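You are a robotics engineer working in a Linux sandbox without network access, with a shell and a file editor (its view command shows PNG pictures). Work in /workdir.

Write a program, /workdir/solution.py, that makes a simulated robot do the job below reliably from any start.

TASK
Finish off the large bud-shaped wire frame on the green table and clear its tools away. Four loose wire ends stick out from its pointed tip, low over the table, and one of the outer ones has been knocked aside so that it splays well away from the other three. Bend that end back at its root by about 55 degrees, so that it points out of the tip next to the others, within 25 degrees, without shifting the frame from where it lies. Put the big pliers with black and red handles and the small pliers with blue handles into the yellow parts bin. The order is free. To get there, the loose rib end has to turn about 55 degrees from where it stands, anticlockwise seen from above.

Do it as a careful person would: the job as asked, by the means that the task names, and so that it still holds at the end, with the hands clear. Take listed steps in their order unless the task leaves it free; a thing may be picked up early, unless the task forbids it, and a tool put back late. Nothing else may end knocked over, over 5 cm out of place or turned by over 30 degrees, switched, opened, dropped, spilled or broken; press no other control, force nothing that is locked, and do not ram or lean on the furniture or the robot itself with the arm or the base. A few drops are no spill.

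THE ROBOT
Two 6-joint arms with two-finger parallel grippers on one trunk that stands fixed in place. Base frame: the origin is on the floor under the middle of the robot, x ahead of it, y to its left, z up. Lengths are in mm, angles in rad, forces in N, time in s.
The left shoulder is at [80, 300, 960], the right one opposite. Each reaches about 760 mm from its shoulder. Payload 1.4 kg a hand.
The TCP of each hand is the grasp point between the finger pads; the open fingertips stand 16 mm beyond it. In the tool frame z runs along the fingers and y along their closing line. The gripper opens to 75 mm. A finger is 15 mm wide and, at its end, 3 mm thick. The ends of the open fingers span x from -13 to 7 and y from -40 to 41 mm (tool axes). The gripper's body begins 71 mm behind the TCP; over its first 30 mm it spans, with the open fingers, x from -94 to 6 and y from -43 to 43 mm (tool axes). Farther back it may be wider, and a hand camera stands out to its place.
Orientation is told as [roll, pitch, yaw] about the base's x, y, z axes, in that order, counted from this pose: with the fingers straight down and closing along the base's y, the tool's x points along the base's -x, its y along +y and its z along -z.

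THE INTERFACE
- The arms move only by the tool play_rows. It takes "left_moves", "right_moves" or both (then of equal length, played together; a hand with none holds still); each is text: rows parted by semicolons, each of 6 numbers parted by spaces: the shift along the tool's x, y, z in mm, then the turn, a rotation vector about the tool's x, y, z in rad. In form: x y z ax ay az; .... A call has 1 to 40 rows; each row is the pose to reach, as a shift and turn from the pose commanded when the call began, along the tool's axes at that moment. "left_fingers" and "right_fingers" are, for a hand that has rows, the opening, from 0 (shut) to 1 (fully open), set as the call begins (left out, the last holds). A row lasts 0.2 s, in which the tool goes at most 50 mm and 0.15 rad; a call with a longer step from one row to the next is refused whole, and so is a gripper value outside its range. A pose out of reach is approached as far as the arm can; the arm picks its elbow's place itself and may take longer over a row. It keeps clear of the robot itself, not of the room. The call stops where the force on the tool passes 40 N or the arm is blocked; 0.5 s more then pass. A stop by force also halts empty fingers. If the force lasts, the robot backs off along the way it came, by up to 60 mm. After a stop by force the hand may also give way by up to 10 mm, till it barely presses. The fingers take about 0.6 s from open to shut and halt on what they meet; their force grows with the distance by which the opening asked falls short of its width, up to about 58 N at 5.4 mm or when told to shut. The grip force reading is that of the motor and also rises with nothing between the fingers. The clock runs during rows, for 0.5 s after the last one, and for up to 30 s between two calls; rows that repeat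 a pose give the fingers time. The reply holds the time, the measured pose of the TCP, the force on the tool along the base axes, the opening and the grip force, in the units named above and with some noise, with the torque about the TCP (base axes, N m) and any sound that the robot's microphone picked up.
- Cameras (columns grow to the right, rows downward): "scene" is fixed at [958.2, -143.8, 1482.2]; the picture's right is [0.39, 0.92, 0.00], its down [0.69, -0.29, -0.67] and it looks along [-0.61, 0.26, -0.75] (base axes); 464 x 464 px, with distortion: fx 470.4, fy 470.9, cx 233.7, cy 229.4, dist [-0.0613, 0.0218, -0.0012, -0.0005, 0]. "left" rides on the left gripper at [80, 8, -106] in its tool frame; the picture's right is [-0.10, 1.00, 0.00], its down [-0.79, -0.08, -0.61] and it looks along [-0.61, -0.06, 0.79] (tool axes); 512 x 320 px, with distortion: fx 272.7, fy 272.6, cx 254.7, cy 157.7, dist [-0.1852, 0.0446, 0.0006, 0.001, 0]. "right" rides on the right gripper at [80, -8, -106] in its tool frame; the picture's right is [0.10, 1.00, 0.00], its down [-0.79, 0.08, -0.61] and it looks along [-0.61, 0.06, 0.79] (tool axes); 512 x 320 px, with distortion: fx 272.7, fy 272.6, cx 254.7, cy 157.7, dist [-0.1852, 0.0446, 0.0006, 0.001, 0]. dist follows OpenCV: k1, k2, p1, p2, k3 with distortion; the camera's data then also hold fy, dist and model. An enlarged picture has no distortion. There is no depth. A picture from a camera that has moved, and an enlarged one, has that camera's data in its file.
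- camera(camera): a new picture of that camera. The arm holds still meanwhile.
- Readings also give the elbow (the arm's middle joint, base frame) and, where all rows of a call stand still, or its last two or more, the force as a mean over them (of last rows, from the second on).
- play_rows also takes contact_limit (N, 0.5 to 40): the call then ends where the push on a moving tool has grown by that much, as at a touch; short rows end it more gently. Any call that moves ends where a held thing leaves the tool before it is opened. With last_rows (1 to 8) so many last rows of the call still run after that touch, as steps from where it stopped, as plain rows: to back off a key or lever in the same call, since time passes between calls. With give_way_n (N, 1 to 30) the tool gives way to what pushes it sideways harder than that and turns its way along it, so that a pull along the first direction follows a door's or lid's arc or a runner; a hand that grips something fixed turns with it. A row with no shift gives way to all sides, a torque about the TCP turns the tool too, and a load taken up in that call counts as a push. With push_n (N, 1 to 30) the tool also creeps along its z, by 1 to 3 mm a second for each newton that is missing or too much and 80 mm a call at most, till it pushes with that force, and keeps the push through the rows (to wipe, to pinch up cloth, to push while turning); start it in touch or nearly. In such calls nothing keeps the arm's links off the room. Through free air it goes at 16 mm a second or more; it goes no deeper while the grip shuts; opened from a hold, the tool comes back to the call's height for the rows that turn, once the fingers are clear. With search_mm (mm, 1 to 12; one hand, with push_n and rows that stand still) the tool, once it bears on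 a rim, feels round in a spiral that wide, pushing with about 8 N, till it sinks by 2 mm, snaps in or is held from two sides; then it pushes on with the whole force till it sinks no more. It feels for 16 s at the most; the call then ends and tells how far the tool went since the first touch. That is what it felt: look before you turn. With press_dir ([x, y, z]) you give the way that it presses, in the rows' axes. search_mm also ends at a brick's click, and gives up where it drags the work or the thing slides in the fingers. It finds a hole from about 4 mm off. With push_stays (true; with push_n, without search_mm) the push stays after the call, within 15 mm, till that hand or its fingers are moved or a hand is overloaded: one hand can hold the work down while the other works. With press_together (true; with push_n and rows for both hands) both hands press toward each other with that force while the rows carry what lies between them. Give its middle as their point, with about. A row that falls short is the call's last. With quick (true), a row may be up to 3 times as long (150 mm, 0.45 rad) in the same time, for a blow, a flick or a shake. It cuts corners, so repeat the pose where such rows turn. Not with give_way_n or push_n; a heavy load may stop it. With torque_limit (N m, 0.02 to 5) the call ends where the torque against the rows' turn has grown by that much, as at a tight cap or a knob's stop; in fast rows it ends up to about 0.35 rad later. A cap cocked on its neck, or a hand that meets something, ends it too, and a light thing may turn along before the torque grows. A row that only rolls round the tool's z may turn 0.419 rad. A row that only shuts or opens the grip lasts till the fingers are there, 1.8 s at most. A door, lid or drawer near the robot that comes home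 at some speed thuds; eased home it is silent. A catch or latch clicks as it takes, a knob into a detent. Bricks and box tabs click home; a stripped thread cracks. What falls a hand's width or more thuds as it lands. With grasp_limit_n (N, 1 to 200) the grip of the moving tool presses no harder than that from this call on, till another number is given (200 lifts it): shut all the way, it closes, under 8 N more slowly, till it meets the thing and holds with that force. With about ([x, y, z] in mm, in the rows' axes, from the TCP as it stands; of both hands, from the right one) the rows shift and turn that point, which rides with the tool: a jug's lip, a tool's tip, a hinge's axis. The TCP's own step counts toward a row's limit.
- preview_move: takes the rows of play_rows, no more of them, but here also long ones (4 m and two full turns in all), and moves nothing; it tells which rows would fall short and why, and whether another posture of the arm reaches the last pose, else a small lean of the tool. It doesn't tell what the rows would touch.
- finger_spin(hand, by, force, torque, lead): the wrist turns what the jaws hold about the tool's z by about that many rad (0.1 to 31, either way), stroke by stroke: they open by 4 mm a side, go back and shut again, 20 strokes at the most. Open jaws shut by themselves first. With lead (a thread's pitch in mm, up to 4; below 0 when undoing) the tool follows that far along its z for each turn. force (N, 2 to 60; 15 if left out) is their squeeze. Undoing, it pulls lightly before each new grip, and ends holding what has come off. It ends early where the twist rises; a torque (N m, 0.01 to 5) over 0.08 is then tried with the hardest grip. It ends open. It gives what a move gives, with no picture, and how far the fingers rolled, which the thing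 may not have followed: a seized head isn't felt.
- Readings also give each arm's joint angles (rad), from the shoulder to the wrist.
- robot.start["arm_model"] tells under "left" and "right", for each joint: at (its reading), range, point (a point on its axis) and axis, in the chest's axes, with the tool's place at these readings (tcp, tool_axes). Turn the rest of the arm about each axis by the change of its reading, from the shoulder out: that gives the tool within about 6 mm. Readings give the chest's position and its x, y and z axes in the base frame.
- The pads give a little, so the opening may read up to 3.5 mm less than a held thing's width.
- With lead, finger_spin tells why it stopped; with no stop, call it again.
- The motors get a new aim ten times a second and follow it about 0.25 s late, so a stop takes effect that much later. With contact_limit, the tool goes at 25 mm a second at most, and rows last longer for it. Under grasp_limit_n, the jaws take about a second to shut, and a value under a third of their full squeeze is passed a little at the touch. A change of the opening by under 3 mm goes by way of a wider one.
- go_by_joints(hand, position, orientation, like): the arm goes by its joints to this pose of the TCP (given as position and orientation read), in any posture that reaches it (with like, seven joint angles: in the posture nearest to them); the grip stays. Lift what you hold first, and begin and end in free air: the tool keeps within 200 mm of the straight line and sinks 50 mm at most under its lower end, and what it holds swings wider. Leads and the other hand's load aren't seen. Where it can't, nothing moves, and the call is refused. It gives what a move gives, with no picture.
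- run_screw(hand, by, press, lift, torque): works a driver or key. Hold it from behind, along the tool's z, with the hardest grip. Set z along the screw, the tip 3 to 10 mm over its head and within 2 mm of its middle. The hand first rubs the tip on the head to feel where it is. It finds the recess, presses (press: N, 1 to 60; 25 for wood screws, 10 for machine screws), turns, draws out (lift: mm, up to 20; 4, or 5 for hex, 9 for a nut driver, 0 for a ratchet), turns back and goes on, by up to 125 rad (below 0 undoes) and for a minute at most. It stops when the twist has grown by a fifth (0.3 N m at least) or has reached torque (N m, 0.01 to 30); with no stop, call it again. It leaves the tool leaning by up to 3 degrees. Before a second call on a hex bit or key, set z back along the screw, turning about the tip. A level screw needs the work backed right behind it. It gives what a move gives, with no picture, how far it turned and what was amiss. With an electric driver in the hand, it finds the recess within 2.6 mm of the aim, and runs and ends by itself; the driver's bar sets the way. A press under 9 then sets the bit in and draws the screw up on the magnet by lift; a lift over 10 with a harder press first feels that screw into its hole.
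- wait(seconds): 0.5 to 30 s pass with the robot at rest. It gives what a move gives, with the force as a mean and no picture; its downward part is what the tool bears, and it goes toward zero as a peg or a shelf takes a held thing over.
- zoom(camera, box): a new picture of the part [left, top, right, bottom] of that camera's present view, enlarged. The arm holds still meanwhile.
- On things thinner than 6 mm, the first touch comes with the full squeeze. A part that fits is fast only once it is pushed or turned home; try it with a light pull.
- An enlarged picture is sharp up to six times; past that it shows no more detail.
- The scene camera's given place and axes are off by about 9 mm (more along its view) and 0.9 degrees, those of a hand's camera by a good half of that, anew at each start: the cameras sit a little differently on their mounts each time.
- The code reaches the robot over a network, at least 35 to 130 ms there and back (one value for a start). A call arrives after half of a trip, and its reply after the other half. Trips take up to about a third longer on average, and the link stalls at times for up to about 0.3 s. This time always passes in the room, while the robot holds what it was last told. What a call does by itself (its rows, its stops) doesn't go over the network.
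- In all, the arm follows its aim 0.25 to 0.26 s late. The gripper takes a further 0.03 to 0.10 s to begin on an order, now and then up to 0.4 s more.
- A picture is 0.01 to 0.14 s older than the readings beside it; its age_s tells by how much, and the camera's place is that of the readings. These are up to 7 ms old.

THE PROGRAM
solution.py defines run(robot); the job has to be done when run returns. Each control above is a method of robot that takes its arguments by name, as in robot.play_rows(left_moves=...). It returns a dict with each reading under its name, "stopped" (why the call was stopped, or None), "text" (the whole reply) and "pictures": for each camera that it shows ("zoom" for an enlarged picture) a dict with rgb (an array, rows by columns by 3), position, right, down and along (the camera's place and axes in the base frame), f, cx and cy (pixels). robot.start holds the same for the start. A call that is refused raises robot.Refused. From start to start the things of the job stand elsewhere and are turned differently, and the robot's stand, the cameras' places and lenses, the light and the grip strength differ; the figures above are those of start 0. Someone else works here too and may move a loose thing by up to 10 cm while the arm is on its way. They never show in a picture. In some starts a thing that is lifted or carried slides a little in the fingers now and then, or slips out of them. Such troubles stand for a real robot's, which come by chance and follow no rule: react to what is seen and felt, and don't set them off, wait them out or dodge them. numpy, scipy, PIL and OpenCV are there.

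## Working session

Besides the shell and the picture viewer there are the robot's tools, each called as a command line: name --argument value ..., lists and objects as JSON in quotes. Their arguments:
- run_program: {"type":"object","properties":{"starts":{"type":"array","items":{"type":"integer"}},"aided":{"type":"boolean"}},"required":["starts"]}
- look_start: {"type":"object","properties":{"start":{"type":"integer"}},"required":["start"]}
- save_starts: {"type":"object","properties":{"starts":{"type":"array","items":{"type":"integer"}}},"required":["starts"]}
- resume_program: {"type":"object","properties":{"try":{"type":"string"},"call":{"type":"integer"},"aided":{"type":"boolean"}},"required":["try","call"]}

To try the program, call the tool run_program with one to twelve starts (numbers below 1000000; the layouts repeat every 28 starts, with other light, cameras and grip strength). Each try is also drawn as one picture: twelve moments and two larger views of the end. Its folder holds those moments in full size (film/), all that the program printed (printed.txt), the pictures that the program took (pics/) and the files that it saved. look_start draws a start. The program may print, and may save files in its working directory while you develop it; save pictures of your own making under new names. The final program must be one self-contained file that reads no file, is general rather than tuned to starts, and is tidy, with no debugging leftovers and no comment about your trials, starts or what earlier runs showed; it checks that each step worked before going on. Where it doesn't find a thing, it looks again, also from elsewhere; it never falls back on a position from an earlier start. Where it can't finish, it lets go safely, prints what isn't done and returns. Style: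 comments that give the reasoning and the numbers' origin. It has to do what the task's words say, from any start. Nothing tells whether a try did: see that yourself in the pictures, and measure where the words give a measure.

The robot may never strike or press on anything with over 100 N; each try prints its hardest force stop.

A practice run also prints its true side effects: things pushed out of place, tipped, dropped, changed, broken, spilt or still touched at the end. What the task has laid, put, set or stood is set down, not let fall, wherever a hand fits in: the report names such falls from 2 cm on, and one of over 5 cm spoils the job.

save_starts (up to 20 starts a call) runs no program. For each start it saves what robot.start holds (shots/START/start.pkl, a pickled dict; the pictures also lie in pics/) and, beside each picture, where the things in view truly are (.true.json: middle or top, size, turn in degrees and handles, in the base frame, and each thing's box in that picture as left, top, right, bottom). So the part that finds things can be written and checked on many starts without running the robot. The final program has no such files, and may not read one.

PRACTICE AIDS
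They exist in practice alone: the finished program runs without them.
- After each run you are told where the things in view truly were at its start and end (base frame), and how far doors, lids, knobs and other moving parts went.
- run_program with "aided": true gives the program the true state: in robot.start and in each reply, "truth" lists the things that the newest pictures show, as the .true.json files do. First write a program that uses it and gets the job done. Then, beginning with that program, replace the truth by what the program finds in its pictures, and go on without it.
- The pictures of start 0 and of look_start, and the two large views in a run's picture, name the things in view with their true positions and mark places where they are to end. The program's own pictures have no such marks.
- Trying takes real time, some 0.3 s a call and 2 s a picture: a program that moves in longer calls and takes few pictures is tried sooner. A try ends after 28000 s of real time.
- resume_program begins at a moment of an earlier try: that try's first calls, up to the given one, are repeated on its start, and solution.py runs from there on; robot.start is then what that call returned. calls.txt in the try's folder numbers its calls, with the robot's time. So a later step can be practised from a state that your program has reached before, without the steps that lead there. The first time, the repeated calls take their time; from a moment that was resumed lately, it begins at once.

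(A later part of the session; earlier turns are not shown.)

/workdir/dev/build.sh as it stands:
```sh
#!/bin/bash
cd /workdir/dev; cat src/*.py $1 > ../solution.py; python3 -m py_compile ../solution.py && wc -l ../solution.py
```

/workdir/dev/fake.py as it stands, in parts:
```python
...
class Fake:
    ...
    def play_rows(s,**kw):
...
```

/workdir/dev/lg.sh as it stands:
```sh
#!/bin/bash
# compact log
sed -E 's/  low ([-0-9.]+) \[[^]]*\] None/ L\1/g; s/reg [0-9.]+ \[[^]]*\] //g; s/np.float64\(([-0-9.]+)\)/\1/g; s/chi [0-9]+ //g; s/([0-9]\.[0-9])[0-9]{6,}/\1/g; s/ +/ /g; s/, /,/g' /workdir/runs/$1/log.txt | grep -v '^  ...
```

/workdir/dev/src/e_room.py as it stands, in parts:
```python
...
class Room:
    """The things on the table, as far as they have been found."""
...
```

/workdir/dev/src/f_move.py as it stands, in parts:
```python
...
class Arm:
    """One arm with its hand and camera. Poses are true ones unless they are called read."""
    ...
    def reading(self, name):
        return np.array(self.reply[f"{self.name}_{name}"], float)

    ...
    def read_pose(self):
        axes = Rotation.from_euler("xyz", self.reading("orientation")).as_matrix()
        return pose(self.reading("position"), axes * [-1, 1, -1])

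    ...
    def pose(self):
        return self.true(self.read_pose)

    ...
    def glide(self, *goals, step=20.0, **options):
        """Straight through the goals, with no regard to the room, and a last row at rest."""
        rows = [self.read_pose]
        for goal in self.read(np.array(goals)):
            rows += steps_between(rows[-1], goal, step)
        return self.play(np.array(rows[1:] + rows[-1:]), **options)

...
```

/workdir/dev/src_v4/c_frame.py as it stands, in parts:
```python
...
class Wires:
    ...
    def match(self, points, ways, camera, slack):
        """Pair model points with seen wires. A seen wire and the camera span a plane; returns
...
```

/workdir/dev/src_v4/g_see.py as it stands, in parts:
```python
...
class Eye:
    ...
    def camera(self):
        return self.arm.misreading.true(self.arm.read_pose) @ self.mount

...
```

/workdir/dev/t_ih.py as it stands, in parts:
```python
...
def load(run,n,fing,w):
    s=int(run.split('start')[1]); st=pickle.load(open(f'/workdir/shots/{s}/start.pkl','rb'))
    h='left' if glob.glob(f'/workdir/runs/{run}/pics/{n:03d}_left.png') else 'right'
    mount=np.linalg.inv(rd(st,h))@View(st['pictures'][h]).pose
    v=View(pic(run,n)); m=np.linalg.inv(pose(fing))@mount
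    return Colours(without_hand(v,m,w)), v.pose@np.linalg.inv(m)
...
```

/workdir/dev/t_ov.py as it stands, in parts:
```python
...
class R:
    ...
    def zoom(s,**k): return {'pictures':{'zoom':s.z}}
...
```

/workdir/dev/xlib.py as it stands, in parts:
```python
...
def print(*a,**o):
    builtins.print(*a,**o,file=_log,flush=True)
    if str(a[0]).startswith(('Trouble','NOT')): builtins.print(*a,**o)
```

```bash
cd /workdir; for s in 57 65 68 82; do echo "=== $s"; dev/lg.sh 037_start$s 330 | grep -E "^(pick|width|in hand|Trouble|plans|MOVED|laid)|Trouble|STOPPED" | sed -E "s/'part': \([^)]*\)//; s/'': \([^)]*\),//; s/plans \[[^]]*\]/plan/" | cut -c1-190; done
```

```text
=== 57
plan right -1.0 [-0.53,0.0,-0.85] bring_to_bin False
plan left -1.0 [0.52,0.0,-0.86] carry_to [451.0,114.0]
pick gone 29.9 {'comb': (487,125,728,-61,0),'smal': (507,378,727,-165,0),}
width 15.6 59.1 29.3
in hand [0.99,0.96,0.52,0.54] spread 0.05 [ 0.5 0.1 -1. -4.6 -2. 1. ] 15.5 {'comb': (482,133,772,-62,0),'smal': (507,378,727,-165,0),}
laid 30.7 {'comb': (435,106,728,-58,0),'smal': (507,378,727,-165,0),}
plan right -1.0 [-0.02,0.0,-1.0] bring_to_bin False
pick gone 28.7 {'comb': (435,106,728,-58,0),'smal': (507,378,727,-165,0),}
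width 16.0 59.2 26.9
in hand [1.02,1.01,0.74,0.52] spread 0.06 [ 0.3 2.6 -1.6 -1.6 -1.5 3.9] 16.0 {'comb': (433,104,780,-58,0),'smal': (507,378,727,-165,0),}
in hand [0.68,0.67,0.52,0.44] spread 0.23 [ -1.2 2.8 -3.9 -15.6 0. -1.4] 16.0 {'comb': (401,-180,864,93,13),'smal': (507,378,727,-165,0),}
in hand [0.35,0.4,0.36,0.58] spread 0.43 [ 7.4 81.1 -3.9 3.3 -0.9 -11.7] 16.0 {'comb': (330,-172,893,49,28),'smal': (507,378,727,-165,0),}
MOVED large wire frame (736.0,84.0,870.0,180.0) (737.0,84.0,870.0,180.0) 387.1 ['stow','bring_to_bin','lay_down','glide']
laid 29.6 {'comb': (428,101,728,-48,0),'smal': (507,378,727,-165,0),}
plan right -1.0 [-0.01,0.0,-1.0] bring_to_bin False
pick gone 26.5 {'comb': (425,99,728,-45,0),'smal': (507,378,727,-165,0),}
width 16.0 58.9 26.2
in hand [0.98,0.98,0.73,0.5] spread 0.24 [ 8.4 4.5 -2.4 -2.9 -2. 1.7] 16.0 {'comb': (423,95,777,-45,0),'smal': (507,378,727,-165,0),}
in hand [1.02,0.99,0.73,0.52] spread 0.01 [-0. -0.3 -1.5 -3.1 -1.7 0.2] 16.0 {'comb': (449,169,813,-56,35),'smal': (507,378,727,-165,0),}
in hand [0.65,0.66,0.41,0.45] spread 0.00 [-1.4 2.9 -3.3 -2.6 -1.5 -1.1] 16.0 {'comb': (389,-185,873,92,6),'smal': (507,378,727,-165,0),}
plan left 1.0 [-0.11,0.0,-0.99] carry_to [405.0,139.0]
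plan left 1.0 [-0.33,0.0,-0.94] carry_to [435.0,110.0]
pick gone 24.1 {'comb': (386,-158,732,93,0),'smal': (507,378,727,-165,0),}
width 12.4 59.3 25.0
in hand [1.03,1.0,0.79,0.78] spread 0.11 [ 1.9 -4.6 3.6 3.7 -0.4 -2.7] 12.4 {'comb': (386,-158,732,93,0),'smal': (495,375,770,-163,1),}
laid 28.5 {'comb': (386,-158,732,93,0),'smal': (415,98,727,130,0),}
plan right 1.0 [-0.28,0.0,-0.96] bring_to_bin False
pick gone 27.1 {'comb': (386,-158,732,93,0),'smal': (415,98,727,130,0),}
width 12.5 58.4 21.9
Trouble: the blue pliers slipped out of the hand.
plan right 1.0 [-0.27,0.0,-0.96] bring_to_bin False
pick gone 25.0 {'comb': (386,-158,732,93,0),'smal': (408,90,727,135,0),}
width 12.5 59.0 25.3
in hand [1.46,1.45,1.17,0.95] spread 0.07 [ 7.5 1.2 1.2 2.8 0.3 -0.2] 12.5 {'comb': (386,-158,732,93,0),'smal': (401,92,771,138,1),}
in hand [1.06,1.01,0.83,0.63] spread 0.05 [ 1.7 1.2 -0.4 2.5 1.1 -6. ] 12.1 {'comb': (386,-158,732,93,0),'smal': (408,-186,873,-82,5),}
MOVED large wire frame (737.0,84.0,870.0,180.0) (736.0,84.0,870.0,180.0) 1033.7 ['bend','bend','review','go']
MOVED large wire frame (736.0,84.0,870.0,180.0) (737.0,84.0,870.0,180.0) 1052.1 ['bend','bend','stroke','grip']
MOVED large wire frame (737.0,84.0,870.0,180.0) (736.0,84.0,870.0,180.0) 1072.4 ['bend','bend','stroke','push']
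MOVED large wire frame (736.0,84.0,870.0,180.0) (737.0,84.0,870.0,180.0) 1073.8 ['bend','bend','stroke','push']
MOVED large wire frame (737.0,84.0,870.0,180.0) (737.0,86.0,870.0,180.0) 1075.1 ['bend','bend','stroke','push']
=== 65
plan left -1.0 [-0.11,0.0,-0.99] bring_to_bin False
pick gone 26.9 {'comb': (381,303,728,-83,0),'smal': (485,562,727,-24,0),}
width 15.8 57.8 27.1
in hand [1.47,1.44,1.33,1.06] spread 0.03 [ 0.6 -0.3 -1.9 1.2 0.2 -2.1] 15.8 {'comb': (382,303,775,-84,1),'smal': (485,562,727,-24,0),}
in hand [1.48,1.44,1.34,1.09] spread 0.06 [-0.3 1.7 -0.2 2.7 -1.9 -4. ] 15.8 {'comb': (446,-103,864,-154,9),'smal': (485,562,727,-24,0),}
plan left -1.0 [-0.1,0.0,-1.0] bring_to_bin False
pick gone 31.1 {'comb': (428,-122,732,-154,0),'smal': (485,562,727,-24,0),}
width 12.6 57.8 26.9
in hand [1.38,1.36,1.26,0.74] spread 0.10 [ 0.3 -3.9 -1.6 -4.8 -1.4 -2.7] 12.6 {'comb': (428,-122,732,-154,0),'smal': (488,563,753,-26,0),}
WAY 200 Trouble: the left arm was stopped on its way: stopped in row 9 (left hand): the held thing left the tool; the commanded pose is now the measured one.
plan left -1.0 [0.02,0.0,-1.0] bring_to_bin False
pick gone 30.5 {'comb': (428,-122,732,-154,0),'smal': (520,535,727,-21,0),}
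width 12.6 58.2 27.7
in hand [1.35,1.32,1.18,0.68] spread 0.09 [ 0.1 -2.8 -2.9 -1.8 -1.7 -1.5] 12.6 {'comb': (428,-122,732,-154,0),'smal': (520,535,777,-23,0),}
in hand [1.31,1.29,1.1,0.79] spread 0.00 [ 2.3 3.3 -3.6 -2. -1.4 2.4] 12.6 {'comb': (428,-122,732,-154,0),'smal': (441,-109,871,-150,9),}
MOVED raised wire end tip (564.0,319.0,987.0,None) (563.0,318.0,987.0,None) 587.4 ['bend','bend','hold','grip']
MOVED large wire frame (656.0,246.0,870.0,180.0) (655.0,245.0,870.0,180.0) 587.4 ['bend','bend','hold','grip']
MOVED raised wire end tip (563.0,318.0,987.0,None) (564.0,319.0,987.0,None) 602.9 ['bend','bend','stroke','grip']
MOVED large wire frame (655.0,245.0,870.0,180.0) (656.0,246.0,870.0,180.0) 602.9 ['bend','bend','stroke','grip']
MOVED large wire frame (656.0,246.0,870.0,180.0) (656.0,247.0,870.0,180.0) 799.4 ['bend','bend','stroke','push']
=== 68
plan right -1.0 [-0.34,0.0,-0.94] bring_to_bin False
pick gone 28.0 {'comb': (365,160,728,-78,0),'smal': (484,350,727,-155,0),}
width 15.9 57.1 26.8
in hand [1.22,1.2,0.94,0.92] spread 0.03 [-1.6 1.9 -1.7 0.1 -2. -3.5] 15.9 {'comb': (361,149,773,-82,1),'smal': (484,350,727,-155,0),}
in hand [1.09,1.08,0.87,0.77] spread 0.00 [-2.1 1.4 -2.5 -0.7 1.4 -4.4] 15.9 {'comb': (390,-169,885,-97,5),'smal': (484,350,727,-155,0),}
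plan left -1.0 [-0.03,0.0,-1.0] carry_to [360.0,159.0]
pick gone 24.6 {'comb': (388,-141,732,-98,0),'smal': (484,350,727,-155,0),}
width 12.4 56.7 24.2
Trouble: the blue pliers slipped out of the hand.
plan left 1.0 [-0.03,0.0,-1.0] carry_to [336.0,155.0]
pick gone 26.7 {'comb': (388,-141,732,-98,0),'smal': (479,362,727,-153,0),}
width 12.3 57.1 25.5
Trouble: the blue pliers slipped out of the hand.
plan left 1.0 [-0.48,0.0,-0.88] carry_to [369.0,132.0]
pick gone 31.2 {'comb': (388,-141,732,-98,0),'smal': (476,358,727,-150,0),}
width 12.7 56.6 31.7
Trouble: the blue pliers slipped out of the hand.
plan left 1.0 [-0.42,0.0,-0.91] carry_to [363.0,151.0]
pick gone 28.3 {'comb': (388,-141,732,-98,0),'smal': (466,350,727,-142,0),}
width 12.5 57.2 28.1
in hand [1.31,1.28,0.96,0.69] spread 0.04 [ 0.7 3. 2.6 -3.3 -0.3 -2.4] 12.5 {'comb': (388,-141,732,-98,0),'smal': (455,344,771,-140,0),}
laid 25.9 {'comb': (388,-141,732,-98,0),'smal': (367,128,727,131,0),}
plan right 1.0 [0.04,0.0,-1.0] bring_to_bin False
pick gone 27.5 {'comb': (388,-141,732,-98,0),'smal': (367,128,727,131,0),}
width 12.4 56.6 27.6
in hand [1.38,1.33,1.16,0.75] spread 0.03 [ 0.7 0.1 1.5 -3.4 0.6 2. ] 12.4 {'comb': (388,-141,732,-98,0),'smal': (366,129,775,133,0),}
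in hand [1.3,1.25,1.07,0.78] spread 0.02 [-2.4 -1.9 2.1 -2.6 -0. -1.3] 12.4 {'comb': (388,-141,732,-98,0),'smal': (379,-160,872,90,4),}
MOVED raised wire end tip (593.0,157.0,987.0,None) (593.0,158.0,987.0,None) 816.3 ['bend','bend','hold','grip']
MOVED large wire frame (684.0,84.0,870.0,180.0) (685.0,84.0,870.0,180.0) 816.3 ['bend','bend','hold','grip']
MOVED raised wire end tip (593.0,158.0,987.0,None) (593.0,157.0,987.0,None) 840.6 ['bend','bend','stroke','go']
MOVED raised wire end tip (593.0,157.0,987.0,None) (594.0,157.0,987.0,None) 923.7 ['bend','bend','stroke','push']
=== 82
plan left -1.0 [0.46,0.0,-0.89] bring_to_bin False
pick gone 21.8 {'comb': (437,112,728,-91,0),'smal': (430,463,727,-126,0),}
width 15.5 59.7 21.9
Trouble: the big pliers slipped out of the hand.
plan left -1.0 [0.24,0.0,-0.97] bring_to_bin False
pick gone 21.4 {'comb': (424,120,728,-92,0),'smal': (430,463,727,-126,0),}
width 15.8 60.4 21.2
Trouble: the big pliers slipped out of the hand.
plan left -1.0 [0.24,0.0,-0.97] bring_to_bin False
pick gone 29.7 {'comb': (407,129,728,-95,0),'smal': (430,463,727,-126,0),}
width 16.2 60.1 28.1
in hand [1.02,0.98,0.4,0.7] spread 0.03 [-1.3 -0.8 -2.2 -0.2 -0.2 2. ] 16.2 {'comb': (405,133,777,-96,0),'smal': (430,463,727,-126,0),}
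in hand [1.03,0.94,0.45,0.72] spread 0.04 [-1.4 1.1 -1.7 -1.7 -0.9 4.4] 16.2 {'comb': (457,-108,865,-88,4),'smal': (430,463,727,-126,0),}
MOVED parts bin (438.0,-140.0,782.0,180.0) (438.0,-141.0,782.0,180.0) 417.7 ['bring_to_bin','set_in_bin','descend','glide']
MOVED parts bin (438.0,-141.0,782.0,180.0) (438.0,-142.0,782.0,180.0) 420.1 ['bring_to_bin','set_in_bin','descend','glide']
plan left -1.0 [-0.34,0.0,-0.94] carry_to [472.0,407.0]
pick gone 25.3 {'comb': (466,-148,732,-89,0),'smal': (430,463,727,-126,0),}
width 12.1 59.9 24.1
in hand [1.38,1.37,1.05,0.91] spread 0.15 [ 0.2 3.4 0. 1.7 -1. -3.8] 12.1 {'comb': (466,-148,732,-89,0),'smal': (427,462,751,-126,1),}
Trouble: the left hand was stopped: stopped in row 1 (left hand): the held thing left the tool; the commanded pose is now the measured one.
plan left -1.0 [0.26,0.0,-0.96] bring_to_bin False
pick gone 27.6 {'comb': (466,-148,732,-89,0),'smal': (453,385,727,-79,0),}
width 12.2 60.4 28.4
in hand [1.41,1.36,1.03,0.62] spread 0.03 [-0. -1.1 -1.9 -0.2 -0.4 -0.9] 12.2 {'comb': (466,-148,732,-89,0),'smal': (451,390,774,-80,0),}
in hand [1.36,1.31,0.99,0.66] spread 0.02 [-1.1 -1.7 -2.1 -0.2 0.2 -0.4] 12.2 {'comb': (466,-148,732,-89,0),'smal': (464,-97,876,-89,6),}
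MOVED raised wire end tip (633.0,157.0,987.0,None) (632.0,157.0,987.0,None) 756.9 ['bend','bend','hold','grip']
MOVED large wire frame (724.0,84.0,870.0,180.0) (723.0,84.0,870.0,180.0) 816.6 ['bend','bend','review','go']
MOVED large wire frame (723.0,84.0,870.0,180.0) (723.0,85.0,870.0,180.0) 821.1 ['bend','bend','review','go']
MOVED large wire frame (723.0,85.0,870.0,180.0) (723.0,84.0,870.0,180.0) 838.3 ['bend','bend','stroke','grip']
MOVED large wire frame (723.0,84.0,870.0,180.0) (723.0,85.0,870.0,180.0) 873.1 ['bend','bend','review','go']
```

```bash
cd /workdir; grep -n "" runs/037_start68/calls.txt | sed -n '1,3p' | cut -c1-200; python3 - <<'E'
import ast,numpy as np
for s in (68,82,57,65):
    L=[ast.literal_eval(l) for l in open(f'/workdir/runs/037_start{s}/moves.txt')]
    for i,l in enumerate(L):
        if l[-1]:
            print(s,'stop',l[-1][:70])
            for m in L[i-5:i+1]: print('    ',m[0],m[1],m[2],'left',np.round(m[7],1),'F',m[8])
E
```

```text
1:1 2.1 s camera
2:2 3.2 s zoom
3:3 19.2 s play_rows
68 stop stopped in row 1 (left hand): the held thing left the tool; the comman
     left 389.4 4 left [-1.1 -0.4 -2.1] F [-5.5, -1.0, 3.2]
     left 390.6 3 left [-1.1 -0.2 -6.7] F [-0.2, 0.6, 5.6]
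     left 391.7 2 left [ 0.2 -0.3  3.7] F [4.8, 0.7, 0.4]
     left 393.3 3 left [-0.1  0.1  0. ] F [4.1, 1.4, 0.6]
     left 395.4 7 left [2.9 0.9 9.9] F [0.4, -0.6, -1.4]
     left 396.2 4 left [2.8 0.5 9.9] F [1.2, 0.1, -0.1]
68 stop stopped in row 1 (left hand): the held thing left the tool; the comman
     left 512.1 3 left [1.3 0.2 1.6] F [-0.4, 0.2, 1.7]
     left 513.4 3 left [ 1.3 -0.6 -6.2] F [-5.9, -1.2, 7.8]
     left 514.4 2 left [-0.2  0.3  1.8] F [-1.0, 0.1, 2.2]
     left 516.0 3 left [-1.2 -0.1 -0.3] F [-1.9, -1.2, 1.7]
     left 518.1 7 left [ 0.8 -1.   7.3] F [4.1, 0.1, -1.8]
     left 519.0 3 left [ 1.1 -1.3  7.6] F [0.0, -0.2, 0.7]
82 stop stopped in row 2 (left hand): the held thing left the tool; the comman
     left 243.6 3 left [-0.2 -0.5 -1.2] F [-4.0, 1.2, 4.3]
     left 244.8 3 left [ 0.  -0.  -6.8] F [-2.1, 1.6, 7.7]
     left 245.8 2 left [-0.2  0.   3.4] F [-0.1, -0.6, 2.2]
     left 247.7 3 left [-1.   0.5  0. ] F [0.6, 1.3, 1.4]
     left 249.7 7 left [ 3.3 -1.2  7.8] F [0.1, -0.7, -2.4]
     left 250.7 4 left [ 1.8 -0.3  4.9] F [-1.3, -0.4, 1.1]
82 stop stopped in row 1 (left hand): the held thing left the tool; the comman
     left 505.6 2 left [ 0.  -0.3  4.3] F [1.7, 1.3, 3.0]
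     left 507.1 3 left [-1.6 -0.5 -0.2] F [1.3, 1.1, 2.5]
     left 508.7 4 left [ 6.3  4.7 13.3] F [2.6, 1.4, -3.2]
     left 510.2 5 left [2.6 1.  2.1] F [0.6, -0.4, -4.3]
     left 517.2 16 left [-4.6 -1.7 -6.5] F [0.2, 0.3, -2.2]
     left 518.0 6 left [ -3.5  -1.4 -25.3] F [-2.1, -0.2, -0.6]
57 stop stopped in row 1 (right hand): the held thing left the tool; the comma
     right 730.6 3 left [2.3 0.7 1. ] F [-9.6, -10.2, 3.6]
     right 731.9 3 left [ 0.6  1.8 -6.7] F [-4.7, -4.3, 4.5]
     right 732.9 2 left [-6.8 -7.  -4.9] F [1.4, 1.9, 0.9]
     right 734.4 3 left [2.  1.8 2.1] F [1.9, 1.0, 1.5]
     right 736.5 7 left [ 1.   3.4 10.4] F [-0.2, -1.4, -2.0]
     right 737.3 4 left [ 0.5  3.7 10.9] F [1.2, 0.6, 0.2]
65 stop stopped in row 9 (left hand): the held thing left the tool; the comman
     left 303.9 3 left [ 0.1 -0.  -5.2] F [-4.1, -1.8, 4.5]
     left 304.9 2 left [-1.9 -0.2  1.1] F [7.0, 4.6, 0.4]
     left 306.4 3 left [1.2 0.4 0. ] F [1.6, 1.4, 0.1]
     left 307.9 4 left [ 4.6  1.6 14.3] F [0.3, 0.1, -4.3]
     left 309.5 5 left [-1.5  0.9 -0.6] F [0.4, 0.5, -3.9]
     left 345.9 52 left [-106.6 -567.8   48.6] F [3.4, 0.5, 0.4]
```

```bash
cd /workdir; awk '$2>388 && $2<402' runs/037_start68/calls.txt; awk '$2>243 && $2<255' runs/037_start82/calls.txt; cat > dev/x14.py <<'E'
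def run(robot):
    room=Room(); h=HAND_NAME; arm=Arm(robot,h,room); r=robot.start
    def show(tag):
        t=[t for t in arm.reply.get('truth',[]) if THING in t['name']]
        builtins.print(tag,arm.reply['time_s'],arm.read_pose[:3,3].round(1),arm.reading('grip_width'),arm.reading('grasp_force'),t and (t[0]['centre'],t[0]['yaw'],t[0]['tilt']),arm.reply['stopped'] and 'STOP')
    robot.zoom(camera=h,box=[176,150,336,250]); arm.reply=robot.wait(seconds=0.5); show('start')
    for k in range(9):
        arm.glide(pose(9*Z)@arm.pose,step=10); show(k)
        if arm.reading('grip_width')<5: break
        if k in(1,): robot.zoom(camera=h,box=[176,150,336,250])
    arm.reply=robot.wait(seconds=10); show('waited')
HAND_NAME='left'; THING='small blue'
E
cd dev; ./build.sh "xlib.py x14.py"
```

```text
173 389.4 s play_rows
174 390.6 s play_rows
175 391.7 s play_rows
176 391.9 s camera
177 393.3 s play_rows
178 395.4 s play_rows
179 396.2 s play_rows
180 397.4 s wait
181 397.5 s camera
182 399.0 s play_rows
183 400.1 s play_rows
116 243.6 s play_rows
117 244.8 s play_rows
118 245.8 s play_rows
119 245.9 s camera
120 247.7 s play_rows
121 249.7 s play_rows
122 250.7 s play_rows
123 251.8 s wait
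124 251.8 s camera
125 253.3 s play_rows
126 254.3 s play_rows
2219 ../solution.py
```

resume_program --try "037_start68" --call 177 --aided true

```text
start 68: the program ran to its end; ended at 411 s after 7 calls; force stops 0; side effects: none; picture: runs/038_start68/film.png
truly, at the start (base frame, mm): combination pliers middle [353.0, 158.0, 728.0], turned -78.0 degrees; scrap tray top [364.0, -142.0, 724.0], turned -3.0 degrees; small blue pliers middle [480.0, 360.0, 727.0], turned -155.0 degrees; parts bin middle [364.0, -142.0, 782.0], turned -3.0 degrees; pliers handle middle [375.0, 177.0, 728.0], turned to 1.0 degrees (shut 0.0, open 32.0); red lamp cord middle [98.0, -549.0, 1093.0]
truly, at the end (base frame, mm): combination pliers middle [376.0, -140.0, 732.0], turned -98.0 degrees; scrap tray top [364.0, -142.0, 724.0], turned -3.0 degrees; small blue pliers middle [474.0, 367.0, 727.0], turned -150.0 degrees; pliers handle middle [495.0, 352.0, 726.0], turned to 3.7 degrees (shut 0.0, open 32.0); thick wooden mandrel middle [488.0, 480.0, 780.0], turned -180.0 degrees; small started wire frame middle [618.0, 600.0, 770.0], turned 180.0 degrees; large wire frame middle [684.0, 84.0, 870.0], turned -180.0 degrees; red lamp cord middle [98.0, -549.0, 1093.0]; parts bin middle [364.0, -142.0, 782.0], turned -3.0 degrees; pliers handle middle [403.0, -130.0, 732.0], turned to 0.5 degrees (shut 0.0, open 32.0); long piece of binding wire middle [741.0, 705.0, 721.0]; short hooked wire end middle middle [760.0, 90.0, 988.0], turned to 0.0 degrees (shut 0.0, open 178.0)
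truly, parts that move: pliers handle turns from 0 (shut) to 32 (open) degrees: 1 at the start, 1 to 1 on the way, 1 at the end; pliers handle turns from 0 (shut) to 32 (open) degrees: 1 at the start, 1 to 1 on the way, 1 at the end; pliers handle turns from 0 (shut) to 32 (open) degrees: 6 at the start, 6 to 6 on the way, 6 at the end; short hooked wire end middle turns from 0 (shut) to 178 (open) degrees: 0 at the start, 0 to 0 on the way, 0 at the end; pliers handle turns from 0 (shut) to 32 (open) degrees: 0.7 at the start, 0.7 to 0.7 on the way, 0.7 at the end; pliers handle turns from 0 (shut) to 32 (open) degrees: 1 at the start, 1 to 1 on the way, 1 at the end; pliers handle turns from 0 (shut) to 32 (open) degrees: 1 at the start, 1 to 1 on the way, 1 at the end; pliers handle turns from 0 (shut) to 32 (open) degrees: 1.1 at the start, 1.1 to 1.1 on the way, 1.1 at the end
start 397.0 [512.2 353.5 736.6] 12.3 56.7 ([474.0, 370.0, 727.0], -151.0, 0) None
0 398.1 [510.7 353.4 737.3] 12.3 57.2 ([473.0, 370.0, 727.0], -151.0, 0) None
1 399.1 [510.7 353.4 746.2] 12.3 57.5 ([473.0, 370.0, 736.0], -151.0, 0) None
2 400.3 [511.4 352.9 756.8] 0.3 43.8 ([474.0, 367.0, 727.0], -150.0, 0) None
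waited 411.0 [512.2 353.1 758. ] 0.3 43.5 ([474.0, 367.0, 727.0], -150.0, 0) None
```

```bash
cd /workdir; ls runs/038_start68/pics | grep png | tail -4; rm -f viz/a.png; python3 - <<'E'
import cv2,glob,numpy as np
f=sorted(glob.glob('/workdir/runs/038_start68/pics/*zoom.png'))[-2:]
cv2.imwrite('/workdir/viz/a.png',np.hstack([cv2.imread(x) for x in f]))
E
```

```text
210_zoom.png
214_zoom.png
```

View /workdir/viz/a.png

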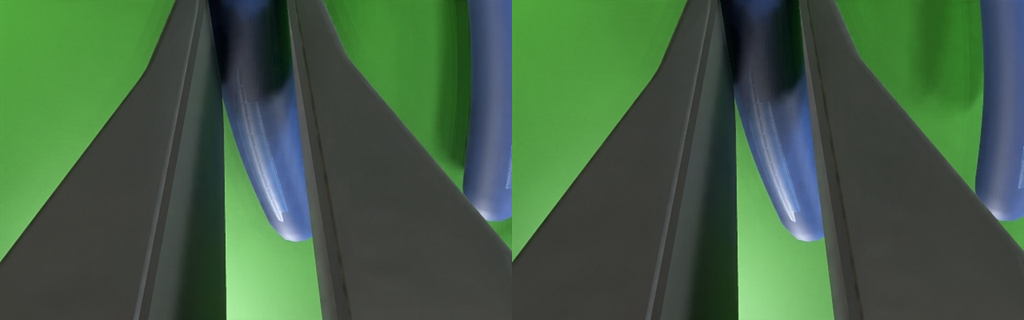

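```bash
cd /workdir/dev; cat > x14.py <<'E'
def run(robot):
    room=Room(); h=HAND_NAME; arm=Arm(robot,h,room); r=robot.start
    def show(tag):
        t=[t for t in arm.reply.get('truth',[]) if THING in t['name']]
        builtins.print(tag,arm.reply['time_s'],arm.read_pose[:3,3].round(1),arm.reading('grip_width'),arm.reading('grasp_force'),t and (t[0]['centre'],t[0]['yaw'],t[0]['tilt']),arm.reply['stopped'] and 'STOP')
    robot.camera(camera=h); arm.reply=robot.wait(seconds=0.5); show('start')
    for k in range(2):
        arm.glide(pose(7.5*Z)@arm.pose,step=10); show(k)
    arm.reply=robot.wait(seconds=20); show('waited')
    for k in range(2):
        arm.reply=robot.play_rows(**{h+'_moves':'0 25 0 0 0 0;0 -20 0 0 0 0;0 25 0 0 0 0;0 -20 0 0 0 0;0 25 0 0 0 0;0 0 0 0 0 0;0 0 0 0 0 0'}); show('shaken')
    for k in range(8):
        arm.glide(pose(4*Z)@arm.pose,step=10); show(k)
        if arm.reading('grip_width')<5: break
HAND_NAME='left'; THING='small blue'
E
./build.sh "xlib.py x14.py"
```

```text
2222 ../solution.py
```

resume_program --try "037_start68" --call 177 --aided true

```text
start 68: the program ran to its end; ended at 433 s after 15 calls; force stops 0; side effects: small pliers arm is still touched; picture: runs/039_start68/film.png
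truly, at the start (base frame, mm): combination pliers middle [353.0, 158.0, 728.0], turned -78.0 degrees; scrap tray top [364.0, -142.0, 724.0], turned -3.0 degrees; small blue pliers middle [480.0, 360.0, 727.0], turned -155.0 degrees; parts bin middle [364.0, -142.0, 782.0], turned -3.0 degrees; pliers handle middle [375.0, 177.0, 728.0], turned to 1.0 degrees (shut 0.0, open 32.0); red lamp cord middle [98.0, -549.0, 1093.0]
truly, at the end (base frame, mm): combination pliers middle [376.0, -140.0, 732.0], turned -98.0 degrees; scrap tray top [364.0, -142.0, 724.0], turned -3.0 degrees; small blue pliers middle [475.0, 371.0, 766.0], turned -151.0 degrees; pliers handle middle [495.0, 356.0, 765.0], turned to 4.2 degrees (shut 0.0, open 32.0); thick wooden mandrel middle [488.0, 480.0, 780.0], turned -180.0 degrees; small started wire frame middle [618.0, 600.0, 770.0], turned 180.0 degrees; large wire frame middle [684.0, 84.0, 870.0], turned -180.0 degrees; red lamp cord middle [98.0, -549.0, 1093.0]; parts bin middle [364.0, -142.0, 782.0], turned -3.0 degrees; pliers handle middle [403.0, -130.0, 732.0], turned to 0.5 degrees (shut 0.0, open 32.0); long piece of binding wire middle [741.0, 705.0, 721.0]; short hooked wire end middle middle [760.0, 90.0, 988.0], turned to 0.0 degrees (shut 0.0, open 178.0)
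truly, parts that move: pliers handle turns from 0 (shut) to 32 (open) degrees: 1 at the start, 1 to 1 on the way, 1 at the end; pliers handle turns from 0 (shut) to 32 (open) degrees: 4.2 at the start, 4.1 to 4.2 on the way, 4.1 at the end; pliers handle turns from 0 (shut) to 32 (open) degrees: 0.5 at the start, 0.5 to 0.5 on the way, 0.5 at the end; short hooked wire end middle turns from 0 (shut) to 178 (open) degrees: 0 at the start, 0 to 0 on the way, 0 at the end; pliers handle turns from 0 (shut) to 32 (open) degrees: 4.1 at the start, 4.1 to 4.1 on the way, 4.1 at the end; pliers handle turns from 0 (shut) to 32 (open) degrees: 4.1 at the start, 4.1 to 4.1 on the way, 4.1 at the end; pliers handle turns from 0 (shut) to 32 (open) degrees: 4.1 at the start, 4.1 to 4.1 on the way, 4.1 at the end; pliers handle turns from 0 (shut) to 32 (open) degrees: 4.1 at the start, 4.1 to 4.1 on the way, 4.1 at the end
start 397.0 [512.2 353.5 736.6] 12.3 56.7 ([474.0, 370.0, 727.0], -151.0, 0) None
0 398.1 [511.3 353.4 737.1] 12.3 57.2 ([474.0, 370.0, 727.0], -151.0, 0) None
1 399.3 [510.6 353.4 743.1] 12.3 57.0 ([474.0, 370.0, 733.0], -151.0, 0) None
waited 420.0 [512.2 353.2 744.8] 12.2 57.1 ([475.0, 370.0, 734.0], -151.0, 0) None
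shaken 422.0 [515.9 354.3 755.9] 12.3 57.0 ([479.0, 372.0, 745.0], -151.0, 1) None
shaken 424.1 [515.8 356.4 754.9] 12.3 56.8 ([479.0, 374.0, 744.0], -151.0, 1) None
0 425.1 [515.4 355.8 756.1] 12.3 56.8 ([478.0, 373.0, 745.0], -151.0, 1) None
1 426.2 [513.5 355.1 756.8] 12.3 57.3 ([476.0, 373.0, 746.0], -151.0, 1) None
2 427.2 [511.5 354.7 757.2] 12.3 57.2 ([474.0, 372.0, 747.0], -151.0, 0) None
3 428.3 [510.  354.3 758.1] 12.3 57.4 ([473.0, 371.0, 747.0], -151.0, 0) None
4 429.4 [510.2 354.2 761.1] 12.3 57.2 ([473.0, 371.0, 751.0], -151.0, 0) None
5 430.4 [510.7 354.3 766.2] 12.3 57.3 ([473.0, 371.0, 755.0], -151.0, 0) None
6 431.5 [511.5 354.5 771.7] 12.3 56.7 ([474.0, 372.0, 761.0], -151.0, 0) None
7 432.5 [512.4 354.  776.4] 12.3 57.3 ([475.0, 371.0, 766.0], -151.0, 0) None
```

```bash
cd /workdir; dev/lg.sh 037_start58 300 | sed -E "s/'part': \([^)]*\)//; s/'': \([^)]*\),//; s/plans \[[^]]*\]/plan/" | sed -n '1,200p' | grep -E "placing|hover|MOVED parts| d \[|above|in hand" | cut -c1-210 | head -24; echo; python3 - <<'E'
import glob,re
for f in sorted(glob.glob('/workdir/runs/0[23]*/log.txt')):
    for l in open(f):
        if l.startswith('in hand'):
            l=re.sub(r'np.float64\(([-0-9.]+)\)',r'\1',l); m=re.match(r'in hand \[([^]]*)\] spread (\S+) \[([^]]*)\]',l)
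            if not m: continue
            s=[float(x) for x in m[1].split(',')]
            if len(s)==4 and (max(s)<0.8 or max(s[2:])-0.15>max(s[0],s[1]-0.1)): print(f.split('/')[-2],s,m[2],m[3],re.findall(r"'(?:comb|smal)': \([^)]*\)",l))
E
grep -n -E "camera|zoom" runs/037_start57/calls.txt | awk '$2>300 && $2<385' | head -20
```

```text
in hand [0.97,0.93,0.76,0.36] spread 0.05 [ 1.8 1.3 -3. -5.3 -1.8 2.1] 16.0 {'comb': (422,224,776,-84,0),'smal': (465,402,727,142,0),}
placing 15.8 [21. 7. 21.] lean 9
in hand [0.99,0.92,0.77,0.39] spread 0.10 [-1.8 -1.6 -1.7 -3.8 -2. -0.7] 16.0 {'comb': (412,-99,870,-97,10),'smal': (465,402,727,142,0),}
bin 0.004 [410. -70. 720.] hover [ 2.3 -3.9 -0.3 6. 6. 6.1] believed [ 13.8 -22.4 155.5]
 d [ 0 1 -3] d [ 0 0 -1] d [-2 2 -1]
MOVED parts bin (399.0,-89.0,782.0,0.0) (400.0,-84.0,782.0,0.0) 174.3 ['bring_to_bin','set_in_bin','descend','glide']
 d [-2 6 -5]
MOVED parts bin (400.0,-84.0,782.0,0.0) (400.0,-79.0,782.0,1.0) 175.9 ['bring_to_bin','set_in_bin','descend','glide']
 d [-3 2 -6]
MOVED parts bin (400.0,-79.0,782.0,1.0) (400.0,-77.0,782.0,1.0) 177.5 ['bring_to_bin','set_in_bin','descend','glide']
 d [-1 0 -1]
MOVED parts bin (400.0,-77.0,782.0,1.0) (400.0,-76.0,782.0,1.0) 178.9 ['bring_to_bin','set_in_bin','descend','glide']
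 d [-1 0 -1] L7.6
MOVED parts bin (400.0,-76.0,782.0,1.0) (400.0,-75.0,782.0,1.0) 181.4 ['set_in_bin','descend','lower','glide']
MOVED parts bin (400.0,-75.0,782.0,1.0) (400.0,-74.0,782.0,1.0) 182.6 ['set_in_bin','descend','lower','glide']
above the floor [ 2.6 1.7 -3.9] {'comb': (425,-68,735,-98,11),'smal': (465,402,727,142,0),}
in hand [1.3,1.27,1.15,0.8] spread 0.11 [ 2. -1.1 1.3 1.4 0.4 0. ] 12.3 {'comb': (426,-68,732,-98,0),'smal': (460,404,774,142,0),}
placing 4.1 [13. -5. 14.] lean -3
in hand [1.26,1.23,1.12,0.8] spread 0.09 [-3.7 -4.6 1.9 0.9 1.1 -0.8] 12.0 {'comb': (426,-68,732,-98,0),'smal': (415,-96,869,75,6),}
bin 0.044 [406. -79. 726.] hover [-1.4 6.6 2.2 0.5 -9.3 7.3] believed [ 14.4 -20.5 150.3]
 d [0 0 3] d [ 0 1 -1] d [ 1 -1 2] d [0 0 0] d [-1 0 -1] d [-1 1 0] d [ 1 -1 4] L10.4 L8.5 L0.4 eased 0.7 [ 2.6 -0.9 0.2]
above the floor [-2. 4.1 13.3] {'comb': (426,-68,732,-98,0),'smal': (410,-76,745,77,2),}

034_start48 [0.56, 0.54, 0.47, 0.28] 0.13  2.8  1.1  0.9  2.6  0.6 -3.3 ["'comb': (305, 53, 774, 101, 1)", "'smal': (366, 384, 727, 12, 0)"]
034_start48 [0.54, 0.53, 0.39, 0.29] 0.01  0.   2.2  2.6 -0.2  1.7  2.  ["'comb': (321, 129, 867, 94, 45)", "'smal': (366, 384, 727, 12, 0)"]
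034_start48 [0.63, 0.54, 0.43, 0.44] 0.12  0.3 -4.5 -3.5  2.7 -1.1 -5.1 ["'comb': (300, 54, 773, 91, 4)", "'smal': (366, 384, 727, 12, 0)"]
034_start48 [0.68, 0.66, 0.49, 0.47] 0.10  0.1 -0.1 -2.6 -0.8 -1.5  2.6 ["'comb': (382, -198, 880, 7, 5)", "'smal': (366, 384, 727, 12, 0)"]
037_start57 [0.68, 0.67, 0.52, 0.44] 0.23  -1.2   2.8  -3.9 -15.6   0.   -1.4 ["'comb': (401, -180, 864, 93, 13)", "'smal': (507, 378, 727, -165, 0)"]
037_start57 [0.35, 0.4, 0.36, 0.58] 0.43   7.4  81.1  -3.9   3.3  -0.9 -11.7 ["'comb': (330, -172, 893, 49, 28)", "'smal': (507, 378, 727, -165, 0)"]
037_start57 [0.65, 0.66, 0.41, 0.45] 0.00 -1.4  2.9 -3.3 -2.6 -1.5 -1.1 ["'comb': (389, -185, 873, 92, 6)", "'smal': (507, 378, 727, -165, 0)"]
145:145 332.8 s camera
146:146 335.4 s camera
149:149 342.0 s camera
150:150 344.6 s camera
```

```bash
cd /workdir; dev/lg.sh 037_start58 200 | grep -E "^bin|survey" | head -5; awk '$2>150 && $2<172' runs/037_start58/calls.txt | tr '\n' ';'; echo; python3 - <<'E'
import json,glob
for run,lo,hi in(('037_start58',150,172),('037_start57',285,350)):
    for f in sorted(glob.glob(f'/workdir/runs/{run}/pics/*.json'))[:70]:
        d=json.load(open(f)); 
        if 'zoom' not in f: print(f.split('/')[-1][:-5],end=' ')
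    print()
E
cat dev/mont.py
```

```text
bin 0.096 0.107 True [403. -80. 720.] -1 mandrel 0.051 [521. 531.] 
survey [708. 141.] [([403.0,-80.0],-1),([521.0,531.0],-22),([429.0,230.0],-84),([477.0,409.0],139)]
bin 0.032 0.120 True [401. -75. 717.] 0 
bin 0.004 [410. -70. 720.] hover [ 2.3 -3.9 -0.3 6. 6. 6.1] believed [ 13.8 -22.4 155.5]
bin 0.044 [406. -79. 726.] hover [-1.4 6.6 2.2 0.5 -9.3 7.3] believed [ 14.4 -20.5 150.3]
60 151.8 s play_rows;61 156.4 s play_rows;62 157.4 s play_rows;63 158.5 s wait;64 158.6 s camera;65 161.0 s camera;66 164.2 s play_rows;67 165.6 s play_rows;68 166.8 s play_rows;69 167.8 s play_rows;70 169.4 s play_rows;71 171.0 s play_rows;
000_left 000_right 000_scene 001_scene 038_right 045_left 054_left 058_left 066_left 072_left 073_left 080_left 081_left 104_left 110_left 118_left 127_left 131_left 138_left 144_left 145_left 152_left 153_left 167_left 173_left 219_right 221_right 223_right 225_right 227_right 229_right 231_right 246_right 261_right 263_right 265_right 268_right 270_right 284_right 297_right 299_right 
000_left 000_right 000_scene 001_scene 042_right 051_left 064_right 068_right 072_right 079_left 086_left 098_left 101_left 110_left 117_left 118_left 128_left 133_left 145_right 148_right 159_right 164_right 165_right 173_right 174_right 178_right 179_right 205_right 209_right 217_right 220_right 229_right 235_right 236_right 239_right 240_right 248_right 249_right 264_right 269_right 277_left 289_left 293_left 303_left 306_left 314_left 320_left 321_left 332_left 
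import sys,cv2,numpy as np,glob
d=sys.argv[1]; cols=int(sys.argv[2]); k=float(sys.argv[3]); ims=[]
for n in sys.argv[4:]:
    f=glob.glob(f'{d}/{n}*')[0] if n.endswith('g') else glob.glob(f'{d}/pics/{int(n):03d}_*.png')[0]
    im=cv2.imread(f); im=cv2.resize(im,(int(512*k),int(320*k))) if im.shape[1]>im.shape[0] else cv2.copyMakeBorder(cv2.resize(im,(int(320*k),)*2),0,0,0,int(512*k)-int(320*k),0)
    cv2.putText(im,n,(3,14),0,.5,(255,255,0)); ims.append(im)
while len(ims)%cols: ims.append(ims[0]*0)
cv2.imwrite('/workdir/viz/a.png',np.vstack([np.hstack(ims[i:i+cols]) for i in range(0,len(ims),cols)]))
```

```bash
cd /workdir; rm -f viz/a.png; python3 dev/mont.py runs/037_start57 2 1 164 173 178 239
```

```text
(no output)
```

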